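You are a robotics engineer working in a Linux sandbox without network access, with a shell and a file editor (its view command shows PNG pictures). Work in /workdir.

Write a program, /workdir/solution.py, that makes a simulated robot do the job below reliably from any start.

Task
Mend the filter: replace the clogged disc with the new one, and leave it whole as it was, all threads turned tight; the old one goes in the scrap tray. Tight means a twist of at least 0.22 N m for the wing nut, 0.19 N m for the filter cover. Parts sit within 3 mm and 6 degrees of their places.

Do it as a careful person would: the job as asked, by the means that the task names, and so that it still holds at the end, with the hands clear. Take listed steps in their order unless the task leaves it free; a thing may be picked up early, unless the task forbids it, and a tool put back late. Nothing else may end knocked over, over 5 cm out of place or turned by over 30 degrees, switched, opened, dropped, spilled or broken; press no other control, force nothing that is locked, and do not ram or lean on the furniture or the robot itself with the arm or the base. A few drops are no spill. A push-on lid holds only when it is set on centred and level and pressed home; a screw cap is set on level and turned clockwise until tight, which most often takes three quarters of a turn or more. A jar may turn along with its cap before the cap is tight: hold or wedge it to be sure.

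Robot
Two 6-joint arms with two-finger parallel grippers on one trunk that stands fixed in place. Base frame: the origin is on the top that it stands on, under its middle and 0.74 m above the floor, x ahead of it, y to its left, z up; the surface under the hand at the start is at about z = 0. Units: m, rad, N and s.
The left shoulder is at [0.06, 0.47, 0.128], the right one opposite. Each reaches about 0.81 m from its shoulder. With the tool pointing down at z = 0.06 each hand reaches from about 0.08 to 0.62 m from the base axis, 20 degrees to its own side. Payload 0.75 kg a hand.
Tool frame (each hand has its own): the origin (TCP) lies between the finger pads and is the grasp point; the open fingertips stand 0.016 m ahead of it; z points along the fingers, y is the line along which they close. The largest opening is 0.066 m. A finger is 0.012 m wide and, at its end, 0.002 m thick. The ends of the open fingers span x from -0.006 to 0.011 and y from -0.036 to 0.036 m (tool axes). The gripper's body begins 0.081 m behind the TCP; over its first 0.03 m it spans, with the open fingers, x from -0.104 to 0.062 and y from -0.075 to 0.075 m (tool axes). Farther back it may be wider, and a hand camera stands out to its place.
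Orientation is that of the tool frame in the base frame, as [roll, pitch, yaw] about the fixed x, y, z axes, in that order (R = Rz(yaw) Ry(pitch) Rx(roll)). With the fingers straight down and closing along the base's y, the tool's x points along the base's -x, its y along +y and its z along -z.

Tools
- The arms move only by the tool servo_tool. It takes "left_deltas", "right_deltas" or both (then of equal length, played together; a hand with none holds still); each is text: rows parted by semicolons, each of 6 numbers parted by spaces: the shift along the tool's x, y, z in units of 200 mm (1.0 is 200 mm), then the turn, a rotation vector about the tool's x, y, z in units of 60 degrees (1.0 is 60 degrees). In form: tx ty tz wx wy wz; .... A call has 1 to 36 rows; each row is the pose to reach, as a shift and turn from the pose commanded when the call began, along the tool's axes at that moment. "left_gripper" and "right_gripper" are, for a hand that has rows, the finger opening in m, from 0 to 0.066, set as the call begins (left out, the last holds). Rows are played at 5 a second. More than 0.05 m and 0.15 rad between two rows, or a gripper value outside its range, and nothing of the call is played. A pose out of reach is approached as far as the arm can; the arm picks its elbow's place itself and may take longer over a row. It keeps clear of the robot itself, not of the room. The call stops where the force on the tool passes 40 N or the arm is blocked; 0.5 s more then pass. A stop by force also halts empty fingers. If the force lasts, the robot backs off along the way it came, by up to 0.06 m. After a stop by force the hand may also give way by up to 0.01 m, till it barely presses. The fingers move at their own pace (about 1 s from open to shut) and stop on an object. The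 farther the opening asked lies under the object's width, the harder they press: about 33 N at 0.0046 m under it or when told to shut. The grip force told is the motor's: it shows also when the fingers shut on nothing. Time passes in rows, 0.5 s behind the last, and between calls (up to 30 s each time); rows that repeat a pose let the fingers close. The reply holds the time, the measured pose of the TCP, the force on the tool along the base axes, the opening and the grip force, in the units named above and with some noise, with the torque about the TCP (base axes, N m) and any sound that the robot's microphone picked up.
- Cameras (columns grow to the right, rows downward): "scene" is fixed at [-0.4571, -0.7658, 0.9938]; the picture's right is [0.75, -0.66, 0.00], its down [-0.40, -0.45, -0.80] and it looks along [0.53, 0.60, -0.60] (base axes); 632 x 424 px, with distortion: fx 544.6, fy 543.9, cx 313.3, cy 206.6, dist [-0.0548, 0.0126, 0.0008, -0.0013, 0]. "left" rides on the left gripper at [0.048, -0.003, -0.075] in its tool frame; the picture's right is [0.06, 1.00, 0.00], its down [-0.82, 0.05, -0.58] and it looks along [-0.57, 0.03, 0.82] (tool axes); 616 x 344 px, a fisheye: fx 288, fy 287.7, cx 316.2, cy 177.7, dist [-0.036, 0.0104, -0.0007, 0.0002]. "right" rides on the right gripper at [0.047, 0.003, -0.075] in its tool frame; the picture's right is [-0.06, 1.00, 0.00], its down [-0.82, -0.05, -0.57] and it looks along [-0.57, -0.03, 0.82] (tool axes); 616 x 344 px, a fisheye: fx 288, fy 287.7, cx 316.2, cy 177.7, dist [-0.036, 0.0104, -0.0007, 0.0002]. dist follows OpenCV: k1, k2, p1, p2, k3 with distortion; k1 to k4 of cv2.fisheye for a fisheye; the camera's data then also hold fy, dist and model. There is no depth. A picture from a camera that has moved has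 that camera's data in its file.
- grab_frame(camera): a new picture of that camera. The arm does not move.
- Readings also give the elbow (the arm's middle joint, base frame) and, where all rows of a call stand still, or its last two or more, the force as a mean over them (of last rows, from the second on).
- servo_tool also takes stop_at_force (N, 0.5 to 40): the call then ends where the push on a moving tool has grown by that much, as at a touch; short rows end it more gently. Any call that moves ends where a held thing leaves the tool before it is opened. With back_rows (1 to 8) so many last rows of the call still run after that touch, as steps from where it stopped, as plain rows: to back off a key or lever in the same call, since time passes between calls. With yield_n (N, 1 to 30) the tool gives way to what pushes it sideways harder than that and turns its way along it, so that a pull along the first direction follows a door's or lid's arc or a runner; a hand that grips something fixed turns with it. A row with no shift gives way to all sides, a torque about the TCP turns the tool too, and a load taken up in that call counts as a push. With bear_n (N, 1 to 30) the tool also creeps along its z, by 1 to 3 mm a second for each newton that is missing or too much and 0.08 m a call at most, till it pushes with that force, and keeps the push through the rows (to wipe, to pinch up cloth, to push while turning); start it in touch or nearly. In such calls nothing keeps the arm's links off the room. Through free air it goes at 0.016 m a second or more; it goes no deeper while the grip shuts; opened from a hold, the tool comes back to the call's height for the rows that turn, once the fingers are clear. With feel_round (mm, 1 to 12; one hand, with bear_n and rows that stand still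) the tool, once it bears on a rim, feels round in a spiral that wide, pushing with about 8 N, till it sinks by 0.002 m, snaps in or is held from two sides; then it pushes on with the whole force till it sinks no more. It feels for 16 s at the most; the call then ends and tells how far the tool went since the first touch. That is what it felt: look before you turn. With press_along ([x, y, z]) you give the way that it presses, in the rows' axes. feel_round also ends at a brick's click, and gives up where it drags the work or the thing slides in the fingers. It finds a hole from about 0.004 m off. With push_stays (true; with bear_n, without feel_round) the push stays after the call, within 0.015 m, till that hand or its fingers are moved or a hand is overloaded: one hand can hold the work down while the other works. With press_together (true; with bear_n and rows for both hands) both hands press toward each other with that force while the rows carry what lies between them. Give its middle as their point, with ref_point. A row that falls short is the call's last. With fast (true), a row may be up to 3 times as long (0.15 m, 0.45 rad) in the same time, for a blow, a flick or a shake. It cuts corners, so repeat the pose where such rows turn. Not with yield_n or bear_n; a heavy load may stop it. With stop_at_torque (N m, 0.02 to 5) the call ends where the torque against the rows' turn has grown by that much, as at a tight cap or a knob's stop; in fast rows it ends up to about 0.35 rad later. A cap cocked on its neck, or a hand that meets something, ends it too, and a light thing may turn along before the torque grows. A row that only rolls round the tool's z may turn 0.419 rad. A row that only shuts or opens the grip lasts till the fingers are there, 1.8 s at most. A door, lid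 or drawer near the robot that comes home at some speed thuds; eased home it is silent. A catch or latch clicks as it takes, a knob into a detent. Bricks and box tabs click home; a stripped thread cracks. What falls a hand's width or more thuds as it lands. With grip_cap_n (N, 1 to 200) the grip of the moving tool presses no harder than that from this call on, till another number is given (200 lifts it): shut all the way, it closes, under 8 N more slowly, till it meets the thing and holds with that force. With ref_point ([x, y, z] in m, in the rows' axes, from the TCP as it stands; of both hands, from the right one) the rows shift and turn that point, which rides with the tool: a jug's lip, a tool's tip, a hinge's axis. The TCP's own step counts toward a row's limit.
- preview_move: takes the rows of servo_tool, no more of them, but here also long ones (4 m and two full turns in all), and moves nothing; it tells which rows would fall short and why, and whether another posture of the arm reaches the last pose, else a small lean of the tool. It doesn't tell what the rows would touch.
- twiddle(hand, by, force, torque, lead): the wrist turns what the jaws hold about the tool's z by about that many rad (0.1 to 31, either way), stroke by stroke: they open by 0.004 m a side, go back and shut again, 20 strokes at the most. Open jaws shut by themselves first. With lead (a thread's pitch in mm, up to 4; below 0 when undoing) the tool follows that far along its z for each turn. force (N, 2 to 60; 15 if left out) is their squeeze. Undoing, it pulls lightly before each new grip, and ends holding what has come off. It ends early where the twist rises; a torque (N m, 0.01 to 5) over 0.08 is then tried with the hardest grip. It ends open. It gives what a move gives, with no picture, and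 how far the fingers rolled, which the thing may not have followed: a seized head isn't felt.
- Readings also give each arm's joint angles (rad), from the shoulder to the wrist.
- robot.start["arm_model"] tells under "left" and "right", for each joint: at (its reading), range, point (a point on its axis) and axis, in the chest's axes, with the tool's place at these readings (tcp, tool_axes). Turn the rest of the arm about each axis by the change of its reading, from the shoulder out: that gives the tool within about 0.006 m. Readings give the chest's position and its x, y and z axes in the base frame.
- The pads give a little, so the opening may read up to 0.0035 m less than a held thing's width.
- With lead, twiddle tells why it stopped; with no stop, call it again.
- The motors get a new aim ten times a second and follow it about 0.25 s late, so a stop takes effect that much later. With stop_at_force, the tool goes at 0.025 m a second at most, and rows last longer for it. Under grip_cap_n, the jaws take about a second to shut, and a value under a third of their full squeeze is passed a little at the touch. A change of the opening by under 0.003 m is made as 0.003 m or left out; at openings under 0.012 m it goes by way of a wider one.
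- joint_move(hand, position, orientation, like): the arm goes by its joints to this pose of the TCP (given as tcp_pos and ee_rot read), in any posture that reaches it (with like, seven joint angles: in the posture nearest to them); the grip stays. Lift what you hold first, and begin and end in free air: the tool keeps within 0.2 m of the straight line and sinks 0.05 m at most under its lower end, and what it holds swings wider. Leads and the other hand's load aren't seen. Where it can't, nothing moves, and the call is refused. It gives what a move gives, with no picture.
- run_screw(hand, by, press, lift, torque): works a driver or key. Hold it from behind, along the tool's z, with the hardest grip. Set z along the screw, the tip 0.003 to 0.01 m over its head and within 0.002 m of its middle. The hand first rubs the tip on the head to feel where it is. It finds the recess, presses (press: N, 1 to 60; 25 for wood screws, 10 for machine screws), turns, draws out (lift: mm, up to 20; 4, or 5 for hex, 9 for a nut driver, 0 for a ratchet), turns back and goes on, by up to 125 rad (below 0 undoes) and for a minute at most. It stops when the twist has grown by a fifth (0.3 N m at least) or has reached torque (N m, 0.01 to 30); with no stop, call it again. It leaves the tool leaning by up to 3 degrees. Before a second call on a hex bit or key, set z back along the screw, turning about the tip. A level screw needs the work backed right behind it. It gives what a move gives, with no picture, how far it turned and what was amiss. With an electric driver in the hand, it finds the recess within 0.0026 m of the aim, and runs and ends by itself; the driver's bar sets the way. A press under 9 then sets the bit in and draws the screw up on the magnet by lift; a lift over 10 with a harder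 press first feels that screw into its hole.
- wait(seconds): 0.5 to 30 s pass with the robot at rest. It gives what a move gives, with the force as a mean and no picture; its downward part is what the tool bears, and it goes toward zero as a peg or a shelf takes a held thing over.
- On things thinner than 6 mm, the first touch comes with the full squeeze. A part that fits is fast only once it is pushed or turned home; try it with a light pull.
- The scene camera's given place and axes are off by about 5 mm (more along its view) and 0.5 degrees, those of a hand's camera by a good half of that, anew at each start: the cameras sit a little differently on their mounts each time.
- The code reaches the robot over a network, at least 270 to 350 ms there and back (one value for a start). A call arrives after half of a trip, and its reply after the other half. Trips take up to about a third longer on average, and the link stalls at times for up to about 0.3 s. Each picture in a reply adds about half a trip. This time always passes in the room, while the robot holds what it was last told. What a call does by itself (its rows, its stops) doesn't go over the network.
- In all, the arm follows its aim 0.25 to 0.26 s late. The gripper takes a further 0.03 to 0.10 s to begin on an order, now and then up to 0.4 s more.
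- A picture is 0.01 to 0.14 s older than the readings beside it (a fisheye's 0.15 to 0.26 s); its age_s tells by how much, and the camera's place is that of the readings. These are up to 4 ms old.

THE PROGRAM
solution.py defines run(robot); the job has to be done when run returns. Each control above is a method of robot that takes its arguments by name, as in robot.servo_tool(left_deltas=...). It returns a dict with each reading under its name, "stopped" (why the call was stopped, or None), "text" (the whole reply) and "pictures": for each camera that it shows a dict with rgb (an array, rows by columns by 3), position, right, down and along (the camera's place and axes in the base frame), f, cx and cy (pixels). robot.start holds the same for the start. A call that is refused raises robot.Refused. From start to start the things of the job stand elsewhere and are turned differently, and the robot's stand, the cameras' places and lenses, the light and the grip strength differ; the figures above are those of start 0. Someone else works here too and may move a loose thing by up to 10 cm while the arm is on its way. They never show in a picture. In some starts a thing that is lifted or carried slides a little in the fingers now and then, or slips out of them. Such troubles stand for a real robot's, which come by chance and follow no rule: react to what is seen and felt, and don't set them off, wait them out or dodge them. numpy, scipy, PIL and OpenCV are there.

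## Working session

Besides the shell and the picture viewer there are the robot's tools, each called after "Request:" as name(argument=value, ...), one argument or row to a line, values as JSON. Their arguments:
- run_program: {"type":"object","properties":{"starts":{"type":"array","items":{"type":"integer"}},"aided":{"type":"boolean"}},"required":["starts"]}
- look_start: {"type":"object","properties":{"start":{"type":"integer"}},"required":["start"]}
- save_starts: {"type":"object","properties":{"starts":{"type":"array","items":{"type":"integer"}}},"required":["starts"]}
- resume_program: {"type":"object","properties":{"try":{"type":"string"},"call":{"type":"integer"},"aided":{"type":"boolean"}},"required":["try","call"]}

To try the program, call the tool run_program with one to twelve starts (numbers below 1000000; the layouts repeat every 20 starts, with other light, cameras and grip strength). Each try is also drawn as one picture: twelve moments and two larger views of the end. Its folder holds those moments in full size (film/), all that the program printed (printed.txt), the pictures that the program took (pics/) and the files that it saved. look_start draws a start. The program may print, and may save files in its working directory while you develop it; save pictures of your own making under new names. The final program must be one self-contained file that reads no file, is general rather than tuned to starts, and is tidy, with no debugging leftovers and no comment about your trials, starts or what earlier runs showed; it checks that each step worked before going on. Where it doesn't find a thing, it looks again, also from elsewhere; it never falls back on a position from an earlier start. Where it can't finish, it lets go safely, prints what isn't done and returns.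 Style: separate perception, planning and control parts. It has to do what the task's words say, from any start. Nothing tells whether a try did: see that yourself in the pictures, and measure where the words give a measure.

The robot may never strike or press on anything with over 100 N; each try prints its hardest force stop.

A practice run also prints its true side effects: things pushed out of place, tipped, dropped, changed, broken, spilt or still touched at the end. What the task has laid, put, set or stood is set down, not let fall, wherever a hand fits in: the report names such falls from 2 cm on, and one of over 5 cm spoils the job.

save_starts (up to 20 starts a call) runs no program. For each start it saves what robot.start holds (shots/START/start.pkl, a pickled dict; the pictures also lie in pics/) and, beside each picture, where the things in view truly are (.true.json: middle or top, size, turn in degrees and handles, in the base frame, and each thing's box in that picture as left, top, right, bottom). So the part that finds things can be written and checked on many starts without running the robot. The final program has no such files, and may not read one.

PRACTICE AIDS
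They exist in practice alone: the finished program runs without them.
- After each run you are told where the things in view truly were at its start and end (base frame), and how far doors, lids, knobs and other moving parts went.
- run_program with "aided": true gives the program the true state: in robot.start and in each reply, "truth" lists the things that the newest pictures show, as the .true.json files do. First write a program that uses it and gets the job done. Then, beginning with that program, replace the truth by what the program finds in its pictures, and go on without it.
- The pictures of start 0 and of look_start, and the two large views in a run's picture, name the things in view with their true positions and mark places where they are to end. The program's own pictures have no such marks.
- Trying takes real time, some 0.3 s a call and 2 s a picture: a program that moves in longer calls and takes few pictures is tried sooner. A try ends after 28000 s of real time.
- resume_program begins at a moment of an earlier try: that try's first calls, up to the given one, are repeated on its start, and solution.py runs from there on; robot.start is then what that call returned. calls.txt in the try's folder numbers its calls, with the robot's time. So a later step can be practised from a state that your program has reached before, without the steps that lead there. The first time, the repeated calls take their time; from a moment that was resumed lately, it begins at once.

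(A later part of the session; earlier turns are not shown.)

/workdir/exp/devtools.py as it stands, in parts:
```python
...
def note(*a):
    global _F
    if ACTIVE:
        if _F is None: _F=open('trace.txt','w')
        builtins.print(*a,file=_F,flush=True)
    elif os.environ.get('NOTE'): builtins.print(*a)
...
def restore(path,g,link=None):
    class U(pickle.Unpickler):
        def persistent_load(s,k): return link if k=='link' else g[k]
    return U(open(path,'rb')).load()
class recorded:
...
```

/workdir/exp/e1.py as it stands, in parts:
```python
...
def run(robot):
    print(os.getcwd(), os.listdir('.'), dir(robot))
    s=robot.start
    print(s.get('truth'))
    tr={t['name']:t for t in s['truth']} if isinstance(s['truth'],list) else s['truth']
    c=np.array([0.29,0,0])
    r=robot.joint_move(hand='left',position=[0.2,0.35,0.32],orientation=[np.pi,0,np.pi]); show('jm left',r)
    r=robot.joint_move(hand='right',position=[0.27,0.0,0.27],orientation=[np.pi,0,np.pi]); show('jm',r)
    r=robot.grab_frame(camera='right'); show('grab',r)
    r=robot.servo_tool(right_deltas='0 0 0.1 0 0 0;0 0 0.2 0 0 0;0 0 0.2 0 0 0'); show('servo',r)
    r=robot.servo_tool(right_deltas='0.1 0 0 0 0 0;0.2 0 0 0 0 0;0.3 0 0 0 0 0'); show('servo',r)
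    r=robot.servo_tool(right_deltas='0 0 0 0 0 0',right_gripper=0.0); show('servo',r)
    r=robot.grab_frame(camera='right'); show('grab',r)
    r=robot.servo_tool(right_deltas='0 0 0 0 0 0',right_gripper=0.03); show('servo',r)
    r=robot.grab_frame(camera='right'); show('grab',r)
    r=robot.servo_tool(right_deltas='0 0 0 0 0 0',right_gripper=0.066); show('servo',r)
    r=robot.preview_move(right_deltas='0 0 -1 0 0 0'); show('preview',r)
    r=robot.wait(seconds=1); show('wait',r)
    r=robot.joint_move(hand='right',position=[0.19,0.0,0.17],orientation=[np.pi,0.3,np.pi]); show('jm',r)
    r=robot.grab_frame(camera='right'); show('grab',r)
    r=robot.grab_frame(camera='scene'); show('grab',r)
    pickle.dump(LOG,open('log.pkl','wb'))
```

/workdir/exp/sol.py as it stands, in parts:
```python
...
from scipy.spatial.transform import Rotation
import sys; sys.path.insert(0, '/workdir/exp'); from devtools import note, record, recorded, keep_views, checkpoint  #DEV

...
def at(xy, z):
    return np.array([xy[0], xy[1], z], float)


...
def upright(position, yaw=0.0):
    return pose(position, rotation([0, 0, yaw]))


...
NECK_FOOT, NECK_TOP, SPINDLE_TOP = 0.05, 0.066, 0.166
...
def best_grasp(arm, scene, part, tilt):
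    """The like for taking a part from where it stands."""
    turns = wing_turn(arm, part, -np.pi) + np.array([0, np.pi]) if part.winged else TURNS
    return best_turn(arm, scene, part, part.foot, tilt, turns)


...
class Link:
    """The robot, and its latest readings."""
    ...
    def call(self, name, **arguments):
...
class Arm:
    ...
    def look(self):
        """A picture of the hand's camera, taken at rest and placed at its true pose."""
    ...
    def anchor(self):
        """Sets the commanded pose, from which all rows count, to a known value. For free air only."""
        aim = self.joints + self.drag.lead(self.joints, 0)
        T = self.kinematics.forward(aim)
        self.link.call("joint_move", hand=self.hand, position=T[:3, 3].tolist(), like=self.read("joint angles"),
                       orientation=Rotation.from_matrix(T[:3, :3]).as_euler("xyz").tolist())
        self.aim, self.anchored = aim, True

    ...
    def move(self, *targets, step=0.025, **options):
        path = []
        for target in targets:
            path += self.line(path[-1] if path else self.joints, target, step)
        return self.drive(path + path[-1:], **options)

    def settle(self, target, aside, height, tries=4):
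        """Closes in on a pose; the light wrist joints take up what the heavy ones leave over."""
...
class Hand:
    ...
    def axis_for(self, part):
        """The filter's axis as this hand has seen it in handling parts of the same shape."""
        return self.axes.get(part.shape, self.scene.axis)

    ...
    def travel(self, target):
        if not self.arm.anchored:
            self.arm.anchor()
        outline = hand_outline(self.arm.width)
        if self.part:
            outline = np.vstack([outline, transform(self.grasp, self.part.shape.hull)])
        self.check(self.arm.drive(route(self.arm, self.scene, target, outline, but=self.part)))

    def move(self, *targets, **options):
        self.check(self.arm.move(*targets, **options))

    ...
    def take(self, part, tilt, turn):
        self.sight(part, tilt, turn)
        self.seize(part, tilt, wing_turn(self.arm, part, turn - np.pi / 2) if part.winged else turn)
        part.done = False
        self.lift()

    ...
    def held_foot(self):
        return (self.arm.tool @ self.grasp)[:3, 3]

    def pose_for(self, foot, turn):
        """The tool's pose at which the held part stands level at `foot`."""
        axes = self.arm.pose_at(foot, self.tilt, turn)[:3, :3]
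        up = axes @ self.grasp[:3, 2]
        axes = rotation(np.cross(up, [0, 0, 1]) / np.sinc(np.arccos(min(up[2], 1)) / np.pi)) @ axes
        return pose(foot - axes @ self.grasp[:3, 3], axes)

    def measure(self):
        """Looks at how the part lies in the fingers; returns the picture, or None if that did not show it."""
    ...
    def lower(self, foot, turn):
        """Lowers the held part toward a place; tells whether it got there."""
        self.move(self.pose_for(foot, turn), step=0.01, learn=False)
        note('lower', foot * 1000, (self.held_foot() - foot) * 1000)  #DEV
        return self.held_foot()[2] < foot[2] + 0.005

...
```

```bash
cd /workdir/runs; awk '/STEP put_on_nut/{f=1} f' 017_start17/trace.txt | cut -c1-190 | sed -n '12,75p'; echo ======; awk '/STEP put_on_nut/{f=1} f' 017_start24/trace.txt | cut -c1-190 | sed -n '12,64p'
```

```text
held wing nut [-1.4  0.4  2.3  0.   0.2 -0.3] [np.float64(0.95), np.float64(0.93), np.float64(0.91)]
  #457 servo l n=2  t=952.5 p=[235.9  47.9 198.5] F=[5.9, -12.5, 4.0] Mz=0.0 w=0.0409 q6=1.627
  #458 servo l n=3  t=954.0 p=[235.6  48.5 187. ] F=[4.6, -10.4, 6.1] Mz=-0.04 w=0.0409 q6=1.628
lower [239.8  51.7 154.5] [0.  0.1 4.9]
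  #459 servo l n=2  t=955.3 p=[235.7  48.3 186.8] F=[1.0, -3.6, 18.3] Mz=0.0 w=0.0409 q6=1.628
  #460 servo l n=36 {'stop_at_torque': 0.15} t=964.7 p=[234.2  47.3 186.4] F=[-2.0, 2.0, 13.7] Mz=0.1 w=0.0409 q6=-1.946
  #461 servo l n=7 {'stop_at_torque': 0.15} t=967.0 p=[234.   47.3 186.4] F=[-1.5, 2.5, 12.2] Mz=0.04 w=0.0409 q6=-2.55
stroke -239 [239.8  51.7 155.2] 0.04 0.0409
  #462 servo l n=2  t=968.3 p=[236.1  47.  189.8] F=[-3.9, 9.6, -4.0] Mz=0.04 w=0.0409 q6=-2.553
pull 3.4820111542084033
  #463 servo l n=1  t=969.4 p=[235.8  47.6 186.1] F=[2.1, -6.9, 17.7] Mz=0.04 w=0.0409 q6=-2.555
  #464 servo l n=22  t=974.8 p=[239.2  48.6 186.1] F=[3.0, -4.5, 16.8] Mz=-0.06 w=0.0409 q6=1.613
stroke 239 [239.8  51.7 156. ] -0.06 0.0409
  #465 servo l n=3  t=976.3 p=[238.4  47.5 191.5] F=[-4.2, 9.8, -4.4] Mz=-0.01 w=0.0409 q6=1.623
  #466 servo l n=2  t=977.6 p=[237.6  49.3 181.3] F=[4.7, -11.2, 1.8] Mz=-0.01 w=0.0409 q6=1.627
lower [241.8  51.7 154.5] [-0.2  1.2 -0.7]
  #467 servo l n=2  t=978.9 p=[237.7  48.9 178.5] F=[-5.6, 9.5, 0.8] Mz=0.02 w=0.0409 q6=1.627
  #468 servo l n=36 {'stop_at_torque': 0.15} t=987.1 p=[240.4  49.4 177.5] F=[-2.5, 5.6, -1.4] Mz=0.01 w=0.0409 q6=-1.943
  #469 servo l n=7 {'stop_at_torque': 0.15} t=989.4 p=[240.1  48.9 177.4] F=[-2.8, 6.5, -2.7] Mz=0.08 w=0.0409 q6=-2.55
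stroke -239 [239.8  51.7 155.2] 0.08 0.0409
  #470 servo l n=2  t=990.8 p=[239.5  49.2 181.3] F=[-2.9, 6.8, -25.5] Mz=0.04 w=0.0409 q6=-2.552
pull 3.8943302251208953
  #471 servo l n=1  t=991.9 p=[239.5  49.3 181.2] F=[1.9, -1.4, 14.5] Mz=-0.03 w=0.0409 q6=-2.552
  #472 servo l n=22  t=997.3 p=[239.   49.2 181.9] F=[-2.5, 6.2, 6.0] Mz=-0.01 w=0.0409 q6=1.618
stroke 239 [239.8  51.7 156. ] -0.01 0.0409
  #473 servo l n=3  t=998.8 p=[238.   49.5 184.8] F=[10.6, -14.7, 1.8] Mz=-0.02 w=0.0409 q6=1.628
  #474 servo l n=2  t=1000.1 p=[238.   49.7 184.9] F=[8.5, -11.5, -0.6] Mz=0.03 w=0.0409 q6=1.623
  #475 servo l n=2  t=1001.5 p=[238.   49.8 184.9] F=[11.0, -12.3, 0.7] Mz=-0.02 w=0.0409 q6=1.628
  #476 servo l n=2  t=1002.8 p=[237.9  50.  184.7] F=[11.5, -12.2, 4.4] Mz=0.01 w=0.0409 q6=1.628
lower [237.8  51.7 154.5] [4.3 1.7 2.7]
  #477 servo l n=2  t=1004.1 p=[237.8  49.6 182.3] F=[6.3, -0.2, 8.0] Mz=-0.05 w=0.0409 q6=1.628
  #478 servo l n=36 {'stop_at_torque': 0.15} t=1013.6 p=[239.7  49.6 180.7] F=[4.2, 8.0, 0.6] Mz=0.06 w=0.0409 q6=-1.948
  #479 servo l n=7 {'stop_at_torque': 0.15} t=1015.9 p=[239.4  49.3 180.4] F=[5.4, 8.0, 1.9] Mz=0.06 w=0.0409 q6=-2.543
stroke -239 [239.8  51.7 155.2] 0.06 0.0409
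  #480 servo l n=2  t=1017.2 p=[239.4  49.  180.5] F=[2.5, 11.4, -12.5] Mz=0.05 w=0.0409 q6=-2.543
pull 0.14062600796094227
  #481 servo l n=1  t=1018.4 p=[239.3  49.3 180.3] F=[9.3, -4.8, 13.8] Mz=0.04 w=0.0409 q6=-2.546
  #482 servo l n=1 {'left_gripper': 0.059} t=1019.7 p=[229.1  46.6 178.3] F=[1.9, -1.5, 3.5] Mz=0.04 w=0.0592 q6=-2.55
  #483 servo l n=10  t=1022.6 p=[227.7  46.4 176.1] F=[2.1, -2.8, 3.7] Mz=0.0 w=0.0592 q6=0.581
  #484 servo l n=2  t=1024.0 p=[236.7  45.6 181.7] F=[0.4, -2.5, -3.5] Mz=-0.06 w=0.0588 q6=0.593
  #485 servo l n=2  t=1025.3 p=[234.9  50.9 181.1] F=[4.5, -9.7, 0.7] Mz=0.03 w=0.0588 q6=0.593
  #486 servo l n=2  t=1026.8 p=[236.9  49.9 181.2] F=[2.7, -6.8, 0.2] Mz=0.03 w=0.0588 q6=0.592
  #487 servo l n=1 {'left_gripper': 0.0} t=1028.5 p=[238.8  49.7 180.4] F=[1.4, -6.1, 1.1] Mz=-0.05 w=0.015 q6=0.588
seized wing nut 0.015 [ 0.9  0.2 -0.6  0.  -0.1  0. ]
TROUBLE the fingers did not shut on the wing nut
  #488 servo l n=1 {'left_gripper': 0.066} t=1030.2 p=[238.8  49.7 180.4] F=[5.3, -10.4, 2.1] Mz=0.0 w=0.0661 q6=0.588
  #489 servo l n=3  t=1031.8 p=[238.8  50.7 221. ] F=[-4.0, 9.4, -4.5] Mz=0.02 w=0.0661 q6=0.59
  #490 servo l n=22  t=1037.2 p=[246.6  56.9 271.7] F=[5.6, -11.4, 4.9] Mz=0.07 w=0.0661 q6=-1.171
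  #492 pic left
  #493 servo l n=15  t=1043.2 p=[227.8  56.6 271.8] F=[4.9, -10.4, 4.0] Mz=-0.03 w=0.0661 q6=0.054
  #495 pic left
  #496 servo l n=15  t=1049.2 p=[228.9  51.2 274.2] F=[-3.7, 10.3, -5.9] Mz=-0.02 w=0.0661 q6=1.269
  #498 pic left
fit wing nut [239.7  53.  148. ] [ 1.2 -0.9  5. ] 120 0.79
fit wing nut [239.7  53.  156. ] [ 1.1 -0.9 -2.5] 120 0.8
fit wing nut [415. -67.   0.] [ 8.6 -3.5  0. ] 117 0.42
fit wing nut [427.  33.   0.] [6.8 2.5 0. ] 79 0.33
fit wing nut [449. 181.   0.] [-5.5 -1.4 -0. ] 132 0.29
fit wing nut [ 409. -529.    0.] [-5.8 -6.6  0. ] 36 0.3
fit wing nut [319. 555.   0.] [-1.6 -7.9 -0. ] 141 0.56
  #499 servo l n=10  t=1064.3 p=[239.6  49.6 220.3] F=[6.0, -12.8, 3.9] Mz=0.02 w=0.0661 q6=1.621
  #501 pic left
fit wing nut [240.8  52.2 153.5] [-0.1  0.2 -0. ] 120 0.98
  #502 servo l n=5  t=1068.9 p=[238.5  50.9 180.3] F=[4.8, -12.4, 3.0] Mz=-0.01 w=0.0661 q6=1.623
======
held wing nut [-0.1  0.6  1.2  0.   0.1 -0.3] [np.float64(0.99), np.float64(0.96), np.float64(0.96)]
  #485 servo l n=2  t=995.4 p=[132.5  43.3 197.9] F=[0.9, -2.1, 4.2] Mz=-0.05 w=0.0409 q6=1.611
  #486 servo l n=3  t=997.0 p=[132.9  44.  184.6] F=[1.0, -2.7, 12.5] Mz=0.01 w=0.0409 q6=1.607
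lower [137.5  51.8 154.5] [ 0.1 -0.1  5. ]
  #487 servo l n=3  t=998.4 p=[134.1  42.9 189.1] F=[-2.2, 10.7, -5.3] Mz=0.04 w=0.0409 q6=1.602
  #488 servo l n=2  t=999.7 p=[134.5  44.4 192.3] F=[2.3, -11.5, 2.7] Mz=-0.02 w=0.0409 q6=1.604
  #489 servo l n=2  t=1001.0 p=[134.1  44.9 189.6] F=[0.4, -3.4, 4.7] Mz=-0.02 w=0.0409 q6=1.613
  #490 servo l n=3  t=1002.4 p=[133.8  44.6 180.8] F=[0.0, -3.6, 3.9] Mz=0.0 w=0.0409 q6=1.613
lower [139.5  51.8 154.5] [-1.4  0.6  1.2]
  #491 servo l n=2  t=1003.7 p=[133.5  44.2 177.8] F=[0.2, -2.4, 10.5] Mz=0.02 w=0.0409 q6=1.611
  #492 servo l n=36 {'stop_at_torque': 0.15} t=1011.8 p=[133.1  44.4 177.1] F=[-1.8, -3.1, 12.6] Mz=0.03 w=0.0409 q6=-1.958
  #493 servo l n=7 {'stop_at_torque': 0.15} t=1014.1 p=[133.2  44.5 177. ] F=[-0.6, -0.4, 10.1] Mz=0.04 w=0.0409 q6=-2.56
stroke -239 [137.5  51.8 155.2] 0.04 0.0409
  #494 servo l n=2  t=1015.4 p=[132.9  44.8 180.5] F=[-2.5, 4.5, -23.1] Mz=0.06 w=0.0409 q6=-2.562
pull 3.6072145096322505
  #495 servo l n=1  t=1016.4 p=[132.8  44.7 180.4] F=[0.4, 3.0, 16.9] Mz=0.0 w=0.0409 q6=-2.562
  #496 servo l n=22  t=1021.8 p=[134.3  44.3 181. ] F=[-1.3, 6.4, 10.5] Mz=-0.06 w=0.0409 q6=1.602
stroke 239 [137.5  51.8 156. ] -0.06 0.0409
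  #497 servo l n=3  t=1023.3 p=[134.1  44.5 182.4] F=[2.2, -6.1, -2.6] Mz=0.03 w=0.0409 q6=1.604
  #498 servo l n=2  t=1024.6 p=[133.8  44.3 185.2] F=[1.0, 2.4, -7.8] Mz=0.04 w=0.0409 q6=1.602
  #499 servo l n=2  t=1025.9 p=[133.7  44.6 185.3] F=[7.2, -13.8, 3.7] Mz=-0.04 w=0.0409 q6=1.611
  #500 servo l n=2  t=1027.2 p=[133.6  44.2 181.5] F=[6.6, -11.2, 4.4] Mz=0.04 w=0.0409 q6=1.606
lower [135.5  51.8 154.5] [2.6 0.1 2. ]
  #501 servo l n=2  t=1028.5 p=[134.2  44.2 180.8] F=[5.4, -4.6, 18.6] Mz=-0.03 w=0.0409 q6=1.604
  #502 servo l n=36 {'stop_at_torque': 0.15} t=1037.0 p=[132.5  44.5 179.6] F=[4.9, -1.8, 15.4] Mz=0.01 w=0.0409 q6=-1.965
  #503 servo l n=7 {'stop_at_torque': 0.15} t=1039.2 p=[132.7  44.9 179.4] F=[3.1, 6.0, 6.0] Mz=0.08 w=0.0409 q6=-2.559
stroke -239 [137.5  51.8 155.2] 0.08 0.0409
  #504 servo l n=2  t=1040.5 p=[131.9  46.  184.3] F=[0.7, 8.2, -25.4] Mz=0.07 w=0.041 q6=-2.564
pull 4.9303663571842185
  #505 servo l n=1  t=1041.7 p=[131.9  46.1 184. ] F=[1.9, 6.3, 18.0] Mz=0.03 w=0.0409 q6=-2.564
  #506 servo l n=22  t=1047.0 p=[135.1  44.4 184.1] F=[3.4, 5.8, 11.9] Mz=-0.07 w=0.0409 q6=1.604
stroke 239 [137.5  51.8 156. ] -0.07 0.0409
  #507 servo l n=3  t=1048.5 p=[135.5  44.7 184.7] F=[3.9, -8.7, -2.9] Mz=0.05 w=0.0409 q6=1.607
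  #508 servo l n=2  t=1049.8 p=[135.3  44.7 185.6] F=[3.3, -2.0, -7.2] Mz=-0.03 w=0.0409 q6=1.607
  #509 servo l n=2  t=1051.0 p=[135.2  44.9 186.7] F=[5.6, -4.2, -8.8] Mz=0.01 w=0.0409 q6=1.609
  #510 servo l n=2  t=1052.4 p=[134.8  44.9 184.6] F=[8.6, -15.5, 6.0] Mz=0.05 w=0.0409 q6=1.607
lower [137.5  53.8 154.5] [ 1.9 -1.5  4.9]
  #511 servo l n=2  t=1053.7 p=[134.8  44.8 184.1] F=[4.7, -3.1, 15.1] Mz=-0.05 w=0.0409 q6=1.602
  #512 servo l n=36 {'stop_at_torque': 0.15} t=1063.0 p=[131.7  44.8 182.3] F=[2.6, -1.7, 15.8] Mz=0.06 w=0.0409 q6=-1.962
  #513 servo l n=7 {'stop_at_torque': 0.15} t=1065.2 p=[132.1  45.6 182.3] F=[2.2, 4.5, 6.2] Mz=0.06 w=0.0409 q6=-2.56
stroke -238 [137.5  51.8 155.2] 0.06 0.0409
  #514 servo l n=2  t=1066.5 p=[131.2  47.  185.7] F=[1.5, 2.2, -23.7] Mz=0.06 w=0.041 q6=-2.566
pull 3.580806410472981
  #515 servo l n=1  t=1067.7 p=[131.1  47.  185.5] F=[3.0, -0.8, 20.2] Mz=0.03 w=0.0409 q6=-2.567
  #516 servo l n=22  t=1073.0 p=[136.   44.6 185.2] F=[5.7, -0.3, 12.5] Mz=-0.07 w=0.0409 q6=1.6
stroke 239 [137.5  51.8 156. ] -0.07 0.0409
  #517 servo l n=3  t=1074.6 p=[135.7  44.  187.5] F=[1.4, 13.1, -6.4] Mz=-0.02 w=0.0409 q6=1.609
  #518 servo l n=2  t=1075.9 p=[135.7  44.  187.7] F=[5.1, 3.2, -6.0] Mz=0.03 w=0.0409 q6=1.607
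  #519 servo l n=2  t=1077.3 p=[135.9  43.6 188.1] F=[6.8, 1.0, -3.6] Mz=-0.03 w=0.0409 q6=1.607
  #520 servo l n=2  t=1078.5 p=[135.4  44.  187.7] F=[6.6, -3.4, 7.9] Mz=-0.01 w=0.041 q6=1.599
lower [137.5  49.8 154.5] [2.4 1.7 8.1]
  #521 servo l n=3  t=1080.0 p=[128.8  43.2 194.7] F=[3.7, -12.4, 3.2] Mz=-0.01 w=0.0409 q6=1.607
  #522 servo l n=2  t=1081.3 p=[129.   46.2 192.9] F=[0.9, -1.3, 3.0] Mz=-0.01 w=0.0409 q6=1.609
```

```bash
cd /workdir/runs; for s in 14 16 17 18 19 33 35 24 27 21; do echo -n "$s: "; grep "^pull\|STEP .*\(nut\|cover\)" 017_start$s/trace.txt | awk '/^STEP/{printf " | %s",$2} /^pull/{printf " %.1f",$2}'; echo; done;  awk '/STEP put_on_nut/{f=1} f' 017_start16/trace.txt | cut -c1-210 | sed -n '120,135p'
```

```text
14:  | take_off_cover 6.7 | take_off_nut 6.2 | put_on_nut 0.1 | put_on_cover
16:  | take_off_cover 8.6 | take_off_nut 10.0 | put_on_nut
17:  | take_off_cover 10.5 6.1 | take_off_nut 6.5 | put_on_nut 3.5 3.9 0.1 | put_on_cover
18:  | take_off_cover 7.8 | take_off_nut 7.8 | put_on_nut 0.3 | put_on_cover
19:  | take_off_cover 8.3 | take_off_nut 9.8 | put_on_nut 0.0 | put_on_cover
33:  | take_off_cover 6.8 4.5 | take_off_nut 7.2 | put_on_nut -0.1 | put_on_cover
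35:  | take_off_cover 7.7 | take_off_nut 7.9 | put_on_nut 0.1 | put_on_cover
24:  | take_off_cover 10.3 | take_off_nut 4.3 8.5 | put_on_nut 3.6 4.9 3.6 3.2 3.4 5.5 | put_on_cover
27:  | take_off_cover 7.8 | take_off_nut 8.5 | put_on_nut 0.5 | put_on_cover
21:  | take_off_cover 4.9 | take_off_nut 8.7 | put_on_nut 0.2 | put_on_cover
  #505 pic left
fit wing nut [191.   52.5 148. ] [-6.4  1.1  0.9] 104 0.6
fit wing nut [191.   52.5 156. ] [-2.6  1.   0.1] 159 0.5
fit wing nut [223. 265.   0.] [ 5.8 -7.   0. ] 27 0.89
fit wing nut [309. -39.   0.] [ 6.2 -3.3  0.1] 70 0.43
fit wing nut [335.  45.   0.] [ 3.3 -5.   0.1] 71 0.38
fit wing nut [339. -91.   0.] [ 1.5 -0.6  0. ] 113 0.49
fit wing nut [259. -87.   0.] [-3.1 -0.8  0. ] 127 0.58
plan wing nut inf
plan wing nut inf
TROUBLE the wing nut is out of reach
  #506 servo l n=24  t=1003.0 p=[254.5 297.1 270.2] F=[0.7, -1.3, 4.1] Mz=0.01 w=0.0659 q6=-1.391
  #508 pic left
  #509 servo l n=15  t=1008.7 p=[184.8 295.3 267.7] F=[4.7, -4.4, 7.0] Mz=0.0 w=0.0659 q6=0.023
  #511 pic left
  #512 servo l n=15  t=1014.5 p=[162.1 233.  269.8] F=[-2.6, 7.2, -4.7] Mz=-0.01 w=0.0659 q6=1.443
```

```bash
cd /workdir; sed -n '420,427p' runs/017_start16/calls.txt | cut -c1-200; ls runs/017_start16/state; for s in 17 33; do grep -B12 -A3 "TROUBLE the filter cover slipped" runs/017_start$s/trace.txt | cut -c1-250; done; grep -B16 -A3 "TROUBLE the fingers met" runs/017_start19/trace.txt | cut -c1-200; cat exp/dev2.py | head -40
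```

```text
420 842.6 s servo_tool
421 848.4 s servo_tool
422 849.7 s wait
423 850.0 s grab_frame
424 851.7 s servo_tool
425 852.9 s servo_tool
426 854.4 s servo_tool
427 855.9 s servo_tool
0.pkl
116.pkl
183.pkl
198.pkl
201.pkl
218.pkl
221.pkl
235.pkl
238.pkl
252.pkl
255.pkl
270.pkl
273.pkl
291.pkl
312.pkl
333.pkl
354.pkl
374.pkl
391.pkl
410.pkl
532.pkl
71.pkl
pull 10.47433258463526
  #99 servo l n=1  t=247.8 p=[238.8  51.2 215.2] F=[4.3, -9.3, 3.3] Mz=0.0 w=0.0381 q6=2.646
  #100 servo l n=1 {'left_gripper': 0.066} t=249.3 p=[238.6  51.3 211.5] F=[5.4, -10.9, 4.6] Mz=0.0 w=0.0661 q6=2.646
  #101 servo l n=8  t=251.8 p=[238.5  51.4 211.5] F=[4.5, -8.8, 0.8] Mz=0.01 w=0.0661 q6=0.044
  #102 servo l n=5  t=253.7 p=[236.6  56.3 254.6] F=[3.2, -10.0, 3.2] Mz=0.0 w=0.0661 q6=0.051
  #103 servo l n=5  t=255.7 p=[237.9  52.8 257.8] F=[-3.2, 8.4, -3.9] Mz=-0.06 w=0.0661 q6=0.051
  #105 pic left
fit filter cover [240.9  53.   59. ] [ 0.1 -0.1  0. ] -160 1.0
  #106 servo l n=5  t=259.8 p=[237.3  55.7 213.1] F=[0.2, -1.8, 3.7] Mz=0.02 w=0.0661 q6=0.047
  #107 servo l n=1 {'left_gripper': 0.0} t=261.8 p=[237.2  55.5 212.9] F=[-0.4, -2.4, 9.4] Mz=-0.07 w=0.0378 q6=0.045
seized filter cover 0.0378 [-0.4  0.2 -1.5 -0.1 -0.1 -0.3]
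  #108 servo l n=9  t=264.1 p=[236.7  56.6 269.4] F=[-1.4, 3.5, -2.6] Mz=-0.02 w=0.0 q6=0.049 stopped in row 4 (left hand): the held thing left the tool; the commanded pose is now the measured one
TROUBLE the filter cover slipped out of the fingers
  #110 servo l n=1 {'left_gripper': 0.066} t=267.9 p=[236.8  56.2 269.6] F=[2.0, -3.2, 1.8] Mz=0.01 w=0.0661 q6=0.049
  #111 servo l n=3  t=269.4 p=[235.9  58.  317.9] F=[-3.3, 8.0, -6.1] Mz=-0.03 w=0.0661 q6=0.049
  #112 joint l n=1  t=270.6 p=[235.7  58.1 318.7] F=[-0.1, -1.4, 1.7] Mz=0.05 w=0.0661 q6=0.049
  #99 servo l n=1  t=246.3 p=[243.8  53.  213.8] F=[5.1, -11.6, 3.6] Mz=0.02 w=0.0382 q6=2.69
  #100 servo l n=1 {'left_gripper': 0.066} t=247.8 p=[243.7  52.9 212.8] F=[4.8, -13.1, 4.7] Mz=0.02 w=0.0659 q6=2.69
  #101 servo l n=8  t=250.3 p=[243.8  53.1 212.9] F=[0.8, -1.1, -2.9] Mz=0.01 w=0.0659 q6=0.084
  #102 servo l n=5  t=252.5 p=[243.3  54.2 251.3] F=[3.7, -7.9, 1.8] Mz=-0.01 w=0.0659 q6=0.091
  #103 servo l n=5  t=254.4 p=[241.7  56.5 251.1] F=[4.0, -10.4, 5.4] Mz=0.03 w=0.0659 q6=0.08
  #105 pic left
fit filter cover [239.5  46.9  59. ] [ 0.2 -0.1  0. ] -159 1.0
  #106 servo l n=5  t=258.4 p=[241.   55.3 208.5] F=[1.8, -1.8, 4.9] Mz=0.0 w=0.0659 q6=0.096
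  #107 servo l n=2  t=259.7 p=[242.3  56.  209.1] F=[3.6, -9.4, 1.0] Mz=0.01 w=0.0659 q6=0.094
  #108 servo l n=1 {'left_gripper': 0.0} t=261.3 p=[241.9  55.9 209.2] F=[5.0, -8.2, 1.6] Mz=-0.06 w=0.038 q6=0.096
seized filter cover 0.038 [-0.3 -0.4 -1.2  0.   0.2  0.3]
  #109 servo l n=9  t=263.5 p=[243.4  56.3 266.8] F=[0.0, 1.1, -1.4] Mz=0.01 w=0.0 q6=0.091 stopped in row 4 (left hand): the held thing left the tool; the commanded pose is now the measured one
TROUBLE the filter cover slipped out of the fingers
  #111 servo l n=1 {'left_gripper': 0.066} t=267.3 p=[243.4  56.3 266.8] F=[0.2, 0.8, -1.3] Mz=-0.05 w=0.0659 q6=0.091
  #112 servo l n=3  t=268.8 p=[242.3  59.  315.3] F=[-3.9, 9.5, -8.3] Mz=-0.02 w=0.0659 q6=0.091
  #113 joint l n=1  t=270.0 p=[242.5  59.2 315.3] F=[0.7, -2.3, 0.5] Mz=-0.01 w=0.0659 q6=0.091
  #72 servo r n=19  t=176.4 p=[ 222.4 -335.6  301.9] F=[2.7, 3.6, 5.3] Mz=-0.03 w=0.0659 q6=-0.056
  #73 servo l n=17  t=180.7 p=[284.3  49.3 247.2] F=[6.5, -11.0, 5.4] Mz=-0.01 w=0.0659 q6=0.061
  #75 pic left
fit filter cover [287.5  51.3  50. ] [0.2 0.5 0.2] 90 0.97
  #76 servo l n=5  t=184.5 p=[287.1  43.5 208.7] F=[-7.7, 13.6, -6.7] Mz=-0.02 w=0.0659 q6=0.052
  #77 servo l n=8  t=187.0 p=[287.8  42.8 209.4] F=[-0.1, 0.4, 1.6] Mz=0.03 w=0.0659 q6=-2.538
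  #78 servo l n=2  t=188.2 p=[287.1  46.  208. ] F=[7.0, -14.6, 4.3] Mz=0.02 w=0.0659 q6=-2.541
  #79 servo l n=2  t=189.4 p=[288.1  45.6 203.9] F=[0.1, 0.6, 2.8] Mz=0.01 w=0.0659 q6=-2.541
  #80 servo l n=1 {'left_gripper': 0.0} t=191.3 p=[287.9  45.1 203.4] F=[-5.7, 10.8, -0.5] Mz=0.02 w=0.0381 q6=-2.541
seized filter cover 0.0381 [-0.6 -1.  -2.7  0.6  0.3  0. ]
  #81 servo l n=36  t=199.5 p=[288.6  45.4 205.3] F=[1.1, -1.1, 12.2] Mz=-0.09 w=0.0381 q6=2.368
  #82 servo l n=3  t=200.9 p=[288.5  45.4 205.5] F=[-1.9, 2.4, 10.5] Mz=-0.09 w=0.0381 q6=2.648
stroke 297 [287.7  51.8  52.5] -0.09 0.0381
  #83 servo l n=1 {'left_gripper': 0.0553} t=202.2 p=[288.   45.9 202.3] F=[2.6, -4.0, 4.9] Mz=-0.01 w=0.0551 q6=2.653
  #84 servo l n=15  t=206.0 p=[288.9  46.2 201. ] F=[-3.1, 5.8, -1.9] Mz=-0.01 w=0.0551 q6=-2.543
  #85 servo l n=2  t=207.3 p=[288.7  47.5 215.8] F=[3.6, -5.8, -1.0] Mz=0.01 w=0.0551 q6=-2.55
TROUBLE the fingers met something beside the filter cover
  #86 servo l n=1 {'left_gripper': 0.066} t=208.5 p=[288.7  47.5 215.9] F=[1.8, -6.7, -1.8] Mz=0.0 w=0.0659 q6=-2.55
  #87 servo l n=3  t=209.9 p=[286.8  48.5 258.2] F=[-6.8, 15.2, -9.7] Mz=-0.04 w=0.0659 q6=-2.546
  #88 servo l n=17  t=214.3 p=[314.   80.8 274.7] F=[-2.9, 3.3, -7.8] Mz=-0.05 w=0.0659 q6=-1.234
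import sys,os,pickle,time,builtins
import sol
from sol import *
np.set_printoptions(precision=1,suppress=True,linewidth=170)
LOG=[]
_F=open('trace.txt','w')
def log(*a): builtins.print(*a,file=_F,flush=True)
class Rec:
    """records every call"""
    def __init__(s,robot,start=None):
        s.r=robot; s.start=dict(robot.start); s.Refused=robot.Refused
        if 'arm_model' not in s.start:
            st=pickle.load(open(f'/workdir/shots/{start%20}/start.pkl','rb')); s.start['arm_model']=st['arm_model']
    def __getattr__(s,name):
        def f(**kw):
            r=getattr(s.r,name)(**kw)
            h=kw.get('hand') or kw.get('camera') or ('left' if 'left_deltas' in kw else 'right' if 'right_deltas' in kw else None)
            LOG.append((name,h,kw,r))
            if name not in('wait','grab_frame') and h:
                extra=[l for l in r['text'].split('\n') if not l.startswith(('left_','right_','chest','t:')) and 'joints allow' not in l]
                opts={k:v for k,v in kw.items() if not k.endswith('deltas') and k!='hand'}
                log(f"  #{len(LOG)} {name} {h[0]} {opts} t={r['t']} p={np.array(r[h+'_tcp_pos'])*1000} F={r[h+'_ft_force']} Mz={r[h+'_moment'][2]} w={r[h+'_grip_width']} g={r[h+'_grasp_force']} q6={r[h+'_joint angles'][6]}",r['stopped'] or '',*extra)
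            return r
        return f
def save(): pickle.dump(LOG,open('log.pkl','wb'))
def setup(robot,s):
    link=Link(Rec(robot,s)); L,R=Arm(link,'left'),Arm(link,'right')
    cal=pickle.load(open(f'/workdir/tmp/cal{s}.pkl','rb')); L.errors.values=cal['left']; R.errors.values=cal['right']
    return link,L,R
def err(A,T):
    g=-pose_gap(T,A.tool); return np.r_[g[:3]*1000,np.degrees(g[3:])]
def go(A,T,fine=True,**kw):
    A.move(T,**kw); e=err(A,T)
    if fine: A.settle(T)
    log('GO',T[:3,3]*1000,e,err(A,T),'x',A.drag.extra[:,0]*1000,A.drag.extra[:,1]*1000)
def tr(link,*names):
    r=link.reading
    log('TRUTH',[(t['name'],t['centre'],t['yaw'],t['tilt']) for t in r.get('truth',[]) if t['name'] in names and 'centre' in t])
rad=np.radians
```

```bash
cd /workdir; cp solution.py tmp/solution_017.py; cat > exp/res.py <<'EOF'
import sys; sys.path.insert(0,'/workdir/exp')
import sol, devtools
from sol import *
from devtools import note
def resume(robot,run,call):
    link=Link(devtools.recorded(robot)); devtools.N[0]=call
    link.call('wait',seconds=0.5)
    job,step,args=devtools.restore(f'/workdir/runs/{run}/state/{call}.pkl',vars(sol),link)
    return job,step,args
def truth(*names):
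    note('TRUTH',[(t['name'],t['centre'],t['yaw'],t['tilt']) for t in devtools.LAST.get('truth') or [] if t['name'] in names and 'centre' in t])
EOF
cat > solution.py <<'EOF'
import sys; sys.path.insert(0,'/workdir/exp')
from res import *
def run(robot):
    job,step,args=resume(robot,'017_start16',410)
    nut=job.nut; hand=job.left; arm=hand.arm
    hand.take(nut,0,best_grasp(arm,job.scene,nut,0)[1])
    axis=hand.axis_for(nut); turn=np.pi/2
    for off in ([0,0],[2,0],[0,-2],[-2,1],[1,3]):
        xy=axis+np.array(off)/1000
        hand.travel(hand.pose_for(at(xy,SPINDLE_TOP+0.012),turn))
        hand.measure()
        above=hand.pose_for(at(xy,SPINDLE_TOP+0.003),turn); hand.move(above); arm.settle(above,0.0008,0.003)
        hand.lower(at(xy,0.161),turn)
        arm.look(); truth('wing nut')
        r=arm.link.call('servo_tool',left_deltas='0 0 0 0 0 0;0 0 0 0 0 0',bear_n=8,feel_round=5)
        note('FEEL',r['stopped'],'|',r['text'].replace('\n',' / '))
        note('foot',hand.held_foot()*1000,'axis',axis*1000)
        arm.look(); truth('wing nut')
        note('foot',hand.held_foot()*1000)
        r=arm.link.call('servo_tool',left_deltas='0 0 0 0 0 0')
        note('foot',hand.held_foot()*1000)
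        r=arm.link.call('servo_tool',left_deltas='0 0 -0.05 0 0 0;0 0 -0.1 0 0 0;0 0 -0.15 0 0 0')
        note('foot',hand.held_foot()*1000)
        arm.anchor()
EOF
```

```text
(no output)
```

Request:
resume_program(
  try="017_start16",
  call=410,
  aided=true,
)

```text
start 16: the program crashed; ended at 841 s after 9 calls; force stops 0; side effects: none; picture: runs/018_start16/film.png
truly, at the start (base frame, m): disc middle [0.171, -0.097, 0.007], turned 76.0 degrees; yellow disc middle [0.19, 0.05, 0.087], turned -90.0 degrees; blue disc middle [0.19, 0.05, 0.101], turned -90.0 degrees; yellow disc middle [0.19, 0.05, 0.115], turned -90.0 degrees; blue disc middle [0.19, 0.05, 0.129], turned -90.0 degrees; pressure ring middle [0.19, 0.05, 0.142], turned -90.0 degrees; wing nut middle [0.19, 0.05, 0.158], turned -90.0 degrees; filter cover middle [0.19, 0.05, 0.124], turned -90.0 degrees; clogged disc middle [0.19, 0.05, 0.073], turned -90.0 degrees; scrap tray top [0.26, -0.22, 0.004], turned -90.0 degrees; scrap tray middle [0.26, -0.22, 0.013], turned -90.0 degrees; leaflet middle [0.453, 0.108, 0.133], turned -107.0 degrees; drilled log middle [0.305, 0.745, 0.036], turned -90.0 degrees; drilled log middle [0.225, 0.745, 0.036], turned -90.0 degrees; thumb nut middle [0.145, 0.7, 0.009], turned -90.0 degrees
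truly, at the end (base frame, m): disc middle [0.19, 0.049, 0.073], turned 108.0 degrees; yellow disc middle [0.19, 0.049, 0.087], turned -88.0 degrees; blue disc middle [0.19, 0.05, 0.101], turned -89.0 degrees; yellow disc middle [0.19, 0.049, 0.115], turned -89.0 degrees; blue disc middle [0.19, 0.05, 0.129], turned -89.0 degrees; pressure ring middle [0.19, 0.05, 0.142], turned -89.0 degrees; wing nut middle [0.228, 0.253, 0.01], turned -159.0 degrees; filter cover middle [0.257, 0.34, 0.074], turned 58.0 degrees; clogged disc middle [0.26, -0.215, 0.011], turned 170.0 degrees; scrap tray top [0.26, -0.213, 0.004], turned -90.0 degrees; leaflet middle [0.453, 0.108, 0.133], turned -107.0 degrees; scrap tray middle [0.26, -0.213, 0.013], turned -90.0 degrees
Traceback (most recent call last):
  File "solution.py", line 6, in run
    hand.take(nut,0,best_grasp(arm,job.scene,nut,0)[1])
    ~~~~~~~~~^^^^^^^^^^^^^^^^^^^^^^^^^^^^^^^^^^^^^^^^^^
  File "/workdir/exp/sol.py", line 1416, in take
    self.seize(part, tilt, wing_turn(self.arm, part, turn - np.pi / 2) if part.winged else turn)
    ~~~~~~~~~~^^^^^^^^^^^^^^^^^^^^^^^^^^^^^^^^^^^^^^^^^^^^^^^^^^^^^^^^^^^^^^^^^^^^^^^^^^^^^^^^^^
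  File "/workdir/exp/sol.py", line 1396, in seize
    raise Trouble(f"the fingers did not shut on the {part.name}")
sol.Trouble: the fingers did not shut on the wing nut
```

```bash
cd /workdir; cat runs/018_start16/trace.txt | cut -c1-220; grep -n "pressure ring\|scrap\|TROUBLE\|over tray\|^tray" runs/017_start16/trace.txt | cut -c1-200; awk '/STEP scrap/{f=1} /STEP put_on/{f=0} f' runs/017_start16/trace.txt | cut -c1-220
```

```text
  #412 servo l n=15  t=830.8 p=[155.2 220.7  64.5] F=[0.7, -0.6, 4.5] Mz=0.01 w=0.0659 q6=0.007
  #414 pic left
fit wing nut [163.2 225.3   0. ] [ 0.1 -0.1 -0.1] 22 0.94
      truth wing nut [163. 223.  10.] yaw -159.0 tilt 0 fit-truth [ 0.3  2.2 -0.2]
  #415 servo l n=5  t=835.1 p=[156.8 219.3  23.5] F=[0.3, -1.6, 4.5] Mz=-0.06 w=0.0659 q6=0.007
  #416 servo l n=2  t=836.4 p=[157.1 219.1  23.2] F=[1.8, -2.0, -2.3] Mz=0.02 w=0.0659 q6=0.012
  #417 servo l n=2  t=837.6 p=[157.1 219.1  23.2] F=[3.2, -6.0, -3.8] Mz=0.05 w=0.0659 q6=0.012
  #418 servo l n=2  t=838.9 p=[157.1 220.3  23.4] F=[5.0, -8.1, -4.6] Mz=0.02 w=0.0659 q6=0.016
  #419 servo l n=1 {'left_gripper': 0.0} t=840.8 p=[157.2 221.2  23.4] F=[3.9, -7.5, -2.9] Mz=0.0 w=0.0 q6=0.014
seized wing nut 0.0 [0.1 0.8 0.1 0.5 0.  0.1]
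54:tray 0.99547416 [array([ 265., -221.,   20.])]
208:STEP take_off pressure ring call 183 real 670 MB 283
209:plan pressure ring 0.32 left [20.1  0.  25. ]
212:fit pressure ring [191.   52.5 136. ] [1.6 0.1 0.1] 90 0.97
216:seized pressure ring 0.0437 [-0.8 -1.7 -0.6 -0.2  0.1  0.3]
220:held pressure ring [-0.3  0.5 -0.9  0.  -1.3 -0. ] [np.float64(0.99), np.float64(0.99), np.float64(0.7)]
226:fit pressure ring [ 90. 180.   0.] [-0.3 -0.4  0.5] 103 0.99
328:STEP scrap clogged disc call 273 real 893 MB 283
344:over tray 0.0
351:over tray 0.0
491:STEP put_on pressure ring call 391 real 1174 MB 283
492:plan pressure ring 0.43 left [20.1 25.   0. ]
495:fit pressure ring [ 89.7 179.6   0. ] [-0.2  0.   0.5] 103 0.99
498:seized pressure ring 0.0437 [-0.3  1.4 -1.  -0.1  0.  -0.5]
502:held pressure ring [-1.6  0.3 -0.7  0.  -2.5 -0. ] [np.float64(0.85), np.float64(0.78), np.float64(0.37)]
514:fit pressure ring [192.7  52.6 136. ] [-0.2  0.3  0.1] 90 0.96
598:TROUBLE the wing nut does not go over the spindle
626:TROUBLE the wing nut is not where it should be
644:TROUBLE the wing nut is out of reach
660:TROUBLE the wing nut is out of reach
676:TROUBLE the wing nut is out of reach
692:TROUBLE the wing nut is out of reach
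STEP scrap clogged disc call 273 real 893 MB 283
plan clogged disc 1.55 right [ 20.1  25.  -50. ]
  #274 servo l n=22  t=582.9 p=[214.2 320.1 296.5] F=[5.2, -6.2, 5.2] Mz=0.07 w=0.0659 q6=0.028
  #275 servo r n=25  t=588.8 p=[196.5  42.5 129.8] F=[2.4, 1.8, 4.3] Mz=0.07 w=0.0659 q6=-0.597
  #277 pic right
fit clogged disc [192.9  52.   66. ] [-2.   0.1  0.2] 0 0.97
  #278 servo r n=5  t=592.7 p=[194.8  39.1  86.4] F=[1.1, 1.4, 4.0] Mz=0.03 w=0.0659 q6=-0.63
  #279 servo r n=2  t=593.9 p=[194.9  38.8  83.9] F=[-3.1, -10.7, -0.7] Mz=-0.01 w=0.0659 q6=-0.621
  #280 servo r n=2  t=595.2 p=[194.2  39.2  86.8] F=[1.6, 3.4, -4.2] Mz=0.02 w=0.0659 q6=-0.621
  #281 servo r n=2  t=596.4 p=[194.4  39.8  88.2] F=[3.1, 8.3, -1.5] Mz=0.03 w=0.0659 q6=-0.63
  #282 servo r n=1 {'right_gripper': 0.0} t=598.4 p=[194.4  39.8  88.2] F=[1.1, 3.1, -0.1] Mz=-0.04 w=0.0441 q6=-0.63
seized clogged disc 0.0441 [ 0.2 -0.6  1.   0.6 -0.1 -0.1]
  #283 servo r n=9  t=601.1 p=[193.9  39.9 198.8] F=[0.8, -1.3, -5.9] Mz=-0.02 w=0.0441 q6=-0.552
  #284 servo r n=27  t=607.6 p=[ 256.4 -234.4   53.8] F=[0.7, 1.7, 4.5] Mz=-0.11 w=0.0441 q6=1.34
  #286 pic right
held clogged disc [ 0.4  0.4 -2.6  0.  -0.9 -0.2] [np.float64(0.96), np.float64(0.95), np.float64(0.63)]
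over tray 0.0
  #287 servo r n=5  t=611.5 p=[ 260.2 -231.3   24.2] F=[-3.6, -1.0, 16.7] Mz=-0.14 w=0.0441 q6=1.401
lower [ 265.  -221.     2.5] [0.3 2.6 3.3]
  #288 servo r n=1 {'right_gripper': 0.066} t=613.0 p=[ 260.  -231.9   21.3] F=[0.1, 0.1, 8.6] Mz=-0.08 w=0.0659 q6=1.41
  #289 servo r n=3  t=614.4 p=[ 258.1 -232.3   59.4] F=[0.1, 0.5, -7.5] Mz=0.08 w=0.0659 q6=1.312
  #291 pic right
fit clogged disc [ 265. -221.    4.] [1. 9. 1.] -100 0.94
over tray 0.0
```

```bash
cd /workdir; cat >> exp/res.py <<'EOF'
def resume_holding(robot,run,state,call,name,tilt=0.0,h='left'):
    job,step,args=resume(robot,run,state); devtools.N[0]=call
    hand=getattr(job,h); part=[p for p in job.scene.parts if p.name==name][0]
    T=hand.arm.tool; foot=T[:3,3]+PAD_DEPTH*T[:3,2]-[0,0,part.hold]
    hand.part,hand.tilt=part,tilt; hand.grasp=np.linalg.inv(T)@upright(foot,np.arctan2(T[1,1],T[0,1]))
    hand.arm.anchor()
    return job,hand,part
EOF
cat > solution.py <<'EOF'
import sys; sys.path.insert(0,'/workdir/exp')
from res import *
def run(robot):
    job,hand,nut=resume_holding(robot,'017_start16',410,423,'wing nut'); arm=hand.arm
    axis=hand.axis_for(nut); turn=np.pi/2
    for off in ([0,0],[2,0],[0,-2],[-2,1],[1,3]):
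        xy=axis+np.array(off)/1000
        hand.travel(hand.pose_for(at(xy,SPINDLE_TOP+0.012),turn))
        hand.measure()
        above=hand.pose_for(at(xy,SPINDLE_TOP+0.003),turn); hand.move(above); arm.settle(above,0.0008,0.003)
        hand.lower(at(xy,0.161),turn)
        arm.look(); truth('wing nut')
        r=arm.link.call('servo_tool',left_deltas='0 0 0 0 0 0;0 0 0 0 0 0',bear_n=8,feel_round=5)
        note('FEEL',r['stopped'],'|',r['text'].replace('\n',' / '))
        note('foot',hand.held_foot()*1000,'axis',axis*1000)
        arm.look(); truth('wing nut')
        note('foot',hand.held_foot()*1000)
        r=arm.link.call('servo_tool',left_deltas='0 0 0 0 0 0')
        note('foot',hand.held_foot()*1000)
        r=arm.link.call('servo_tool',left_deltas='0 0 -0.05 0 0 0;0 0 -0.1 0 0 0;0 0 -0.15 0 0 0')
        note('foot',hand.held_foot()*1000)
        arm.anchor()
EOF
```

```text
(no output)
```

Request:
resume_program(
  try="017_start16",
  call=423,
  aided=true,
)

```text
start 16: the program ran to its end; ended at 991 s after 76 calls; force stops 0; side effects: filter nut is still touched; picture: runs/019_start16/film.png
truly, at the start (base frame, m): disc middle [0.171, -0.097, 0.007], turned 76.0 degrees; yellow disc middle [0.19, 0.05, 0.087], turned -90.0 degrees; blue disc middle [0.19, 0.05, 0.101], turned -90.0 degrees; yellow disc middle [0.19, 0.05, 0.115], turned -90.0 degrees; blue disc middle [0.19, 0.05, 0.129], turned -90.0 degrees; pressure ring middle [0.19, 0.05, 0.142], turned -90.0 degrees; wing nut middle [0.19, 0.05, 0.158], turned -90.0 degrees; filter cover middle [0.19, 0.05, 0.124], turned -90.0 degrees; clogged disc middle [0.19, 0.05, 0.073], turned -90.0 degrees; scrap tray top [0.26, -0.22, 0.004], turned -90.0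 degrees; scrap tray middle [0.26, -0.22, 0.013], turned -90.0 degrees; leaflet middle [0.453, 0.108, 0.133], turned -107.0 degrees; drilled log middle [0.305, 0.745, 0.036], turned -90.0 degrees; drilled log middle [0.225, 0.745, 0.036], turned -90.0 degrees; thumb nut middle [0.145, 0.7, 0.009], turned -90.0 degrees
truly, at the end (base frame, m): disc middle [0.19, 0.049, 0.073], turned 108.0 degrees; yellow disc middle [0.19, 0.049, 0.087], turned -88.0 degrees; blue disc middle [0.19, 0.05, 0.101], turned -89.0 degrees; yellow disc middle [0.19, 0.049, 0.115], turned -89.0 degrees; blue disc middle [0.19, 0.05, 0.129], turned -89.0 degrees; pressure ring middle [0.19, 0.05, 0.142], turned -89.0 degrees; wing nut middle [0.194, 0.053, 0.185], turned -72.0 degrees; filter cover middle [0.257, 0.34, 0.074], turned 58.0 degrees; clogged disc middle [0.26, -0.215, 0.011], turned 170.0 degrees; scrap tray top [0.26, -0.213, 0.004], turned -90.0 degrees; leaflet middle [0.453, 0.108, 0.133], turned -107.0 degrees; scrap tray middle [0.26, -0.213, 0.013], turned -90.0 degrees
```

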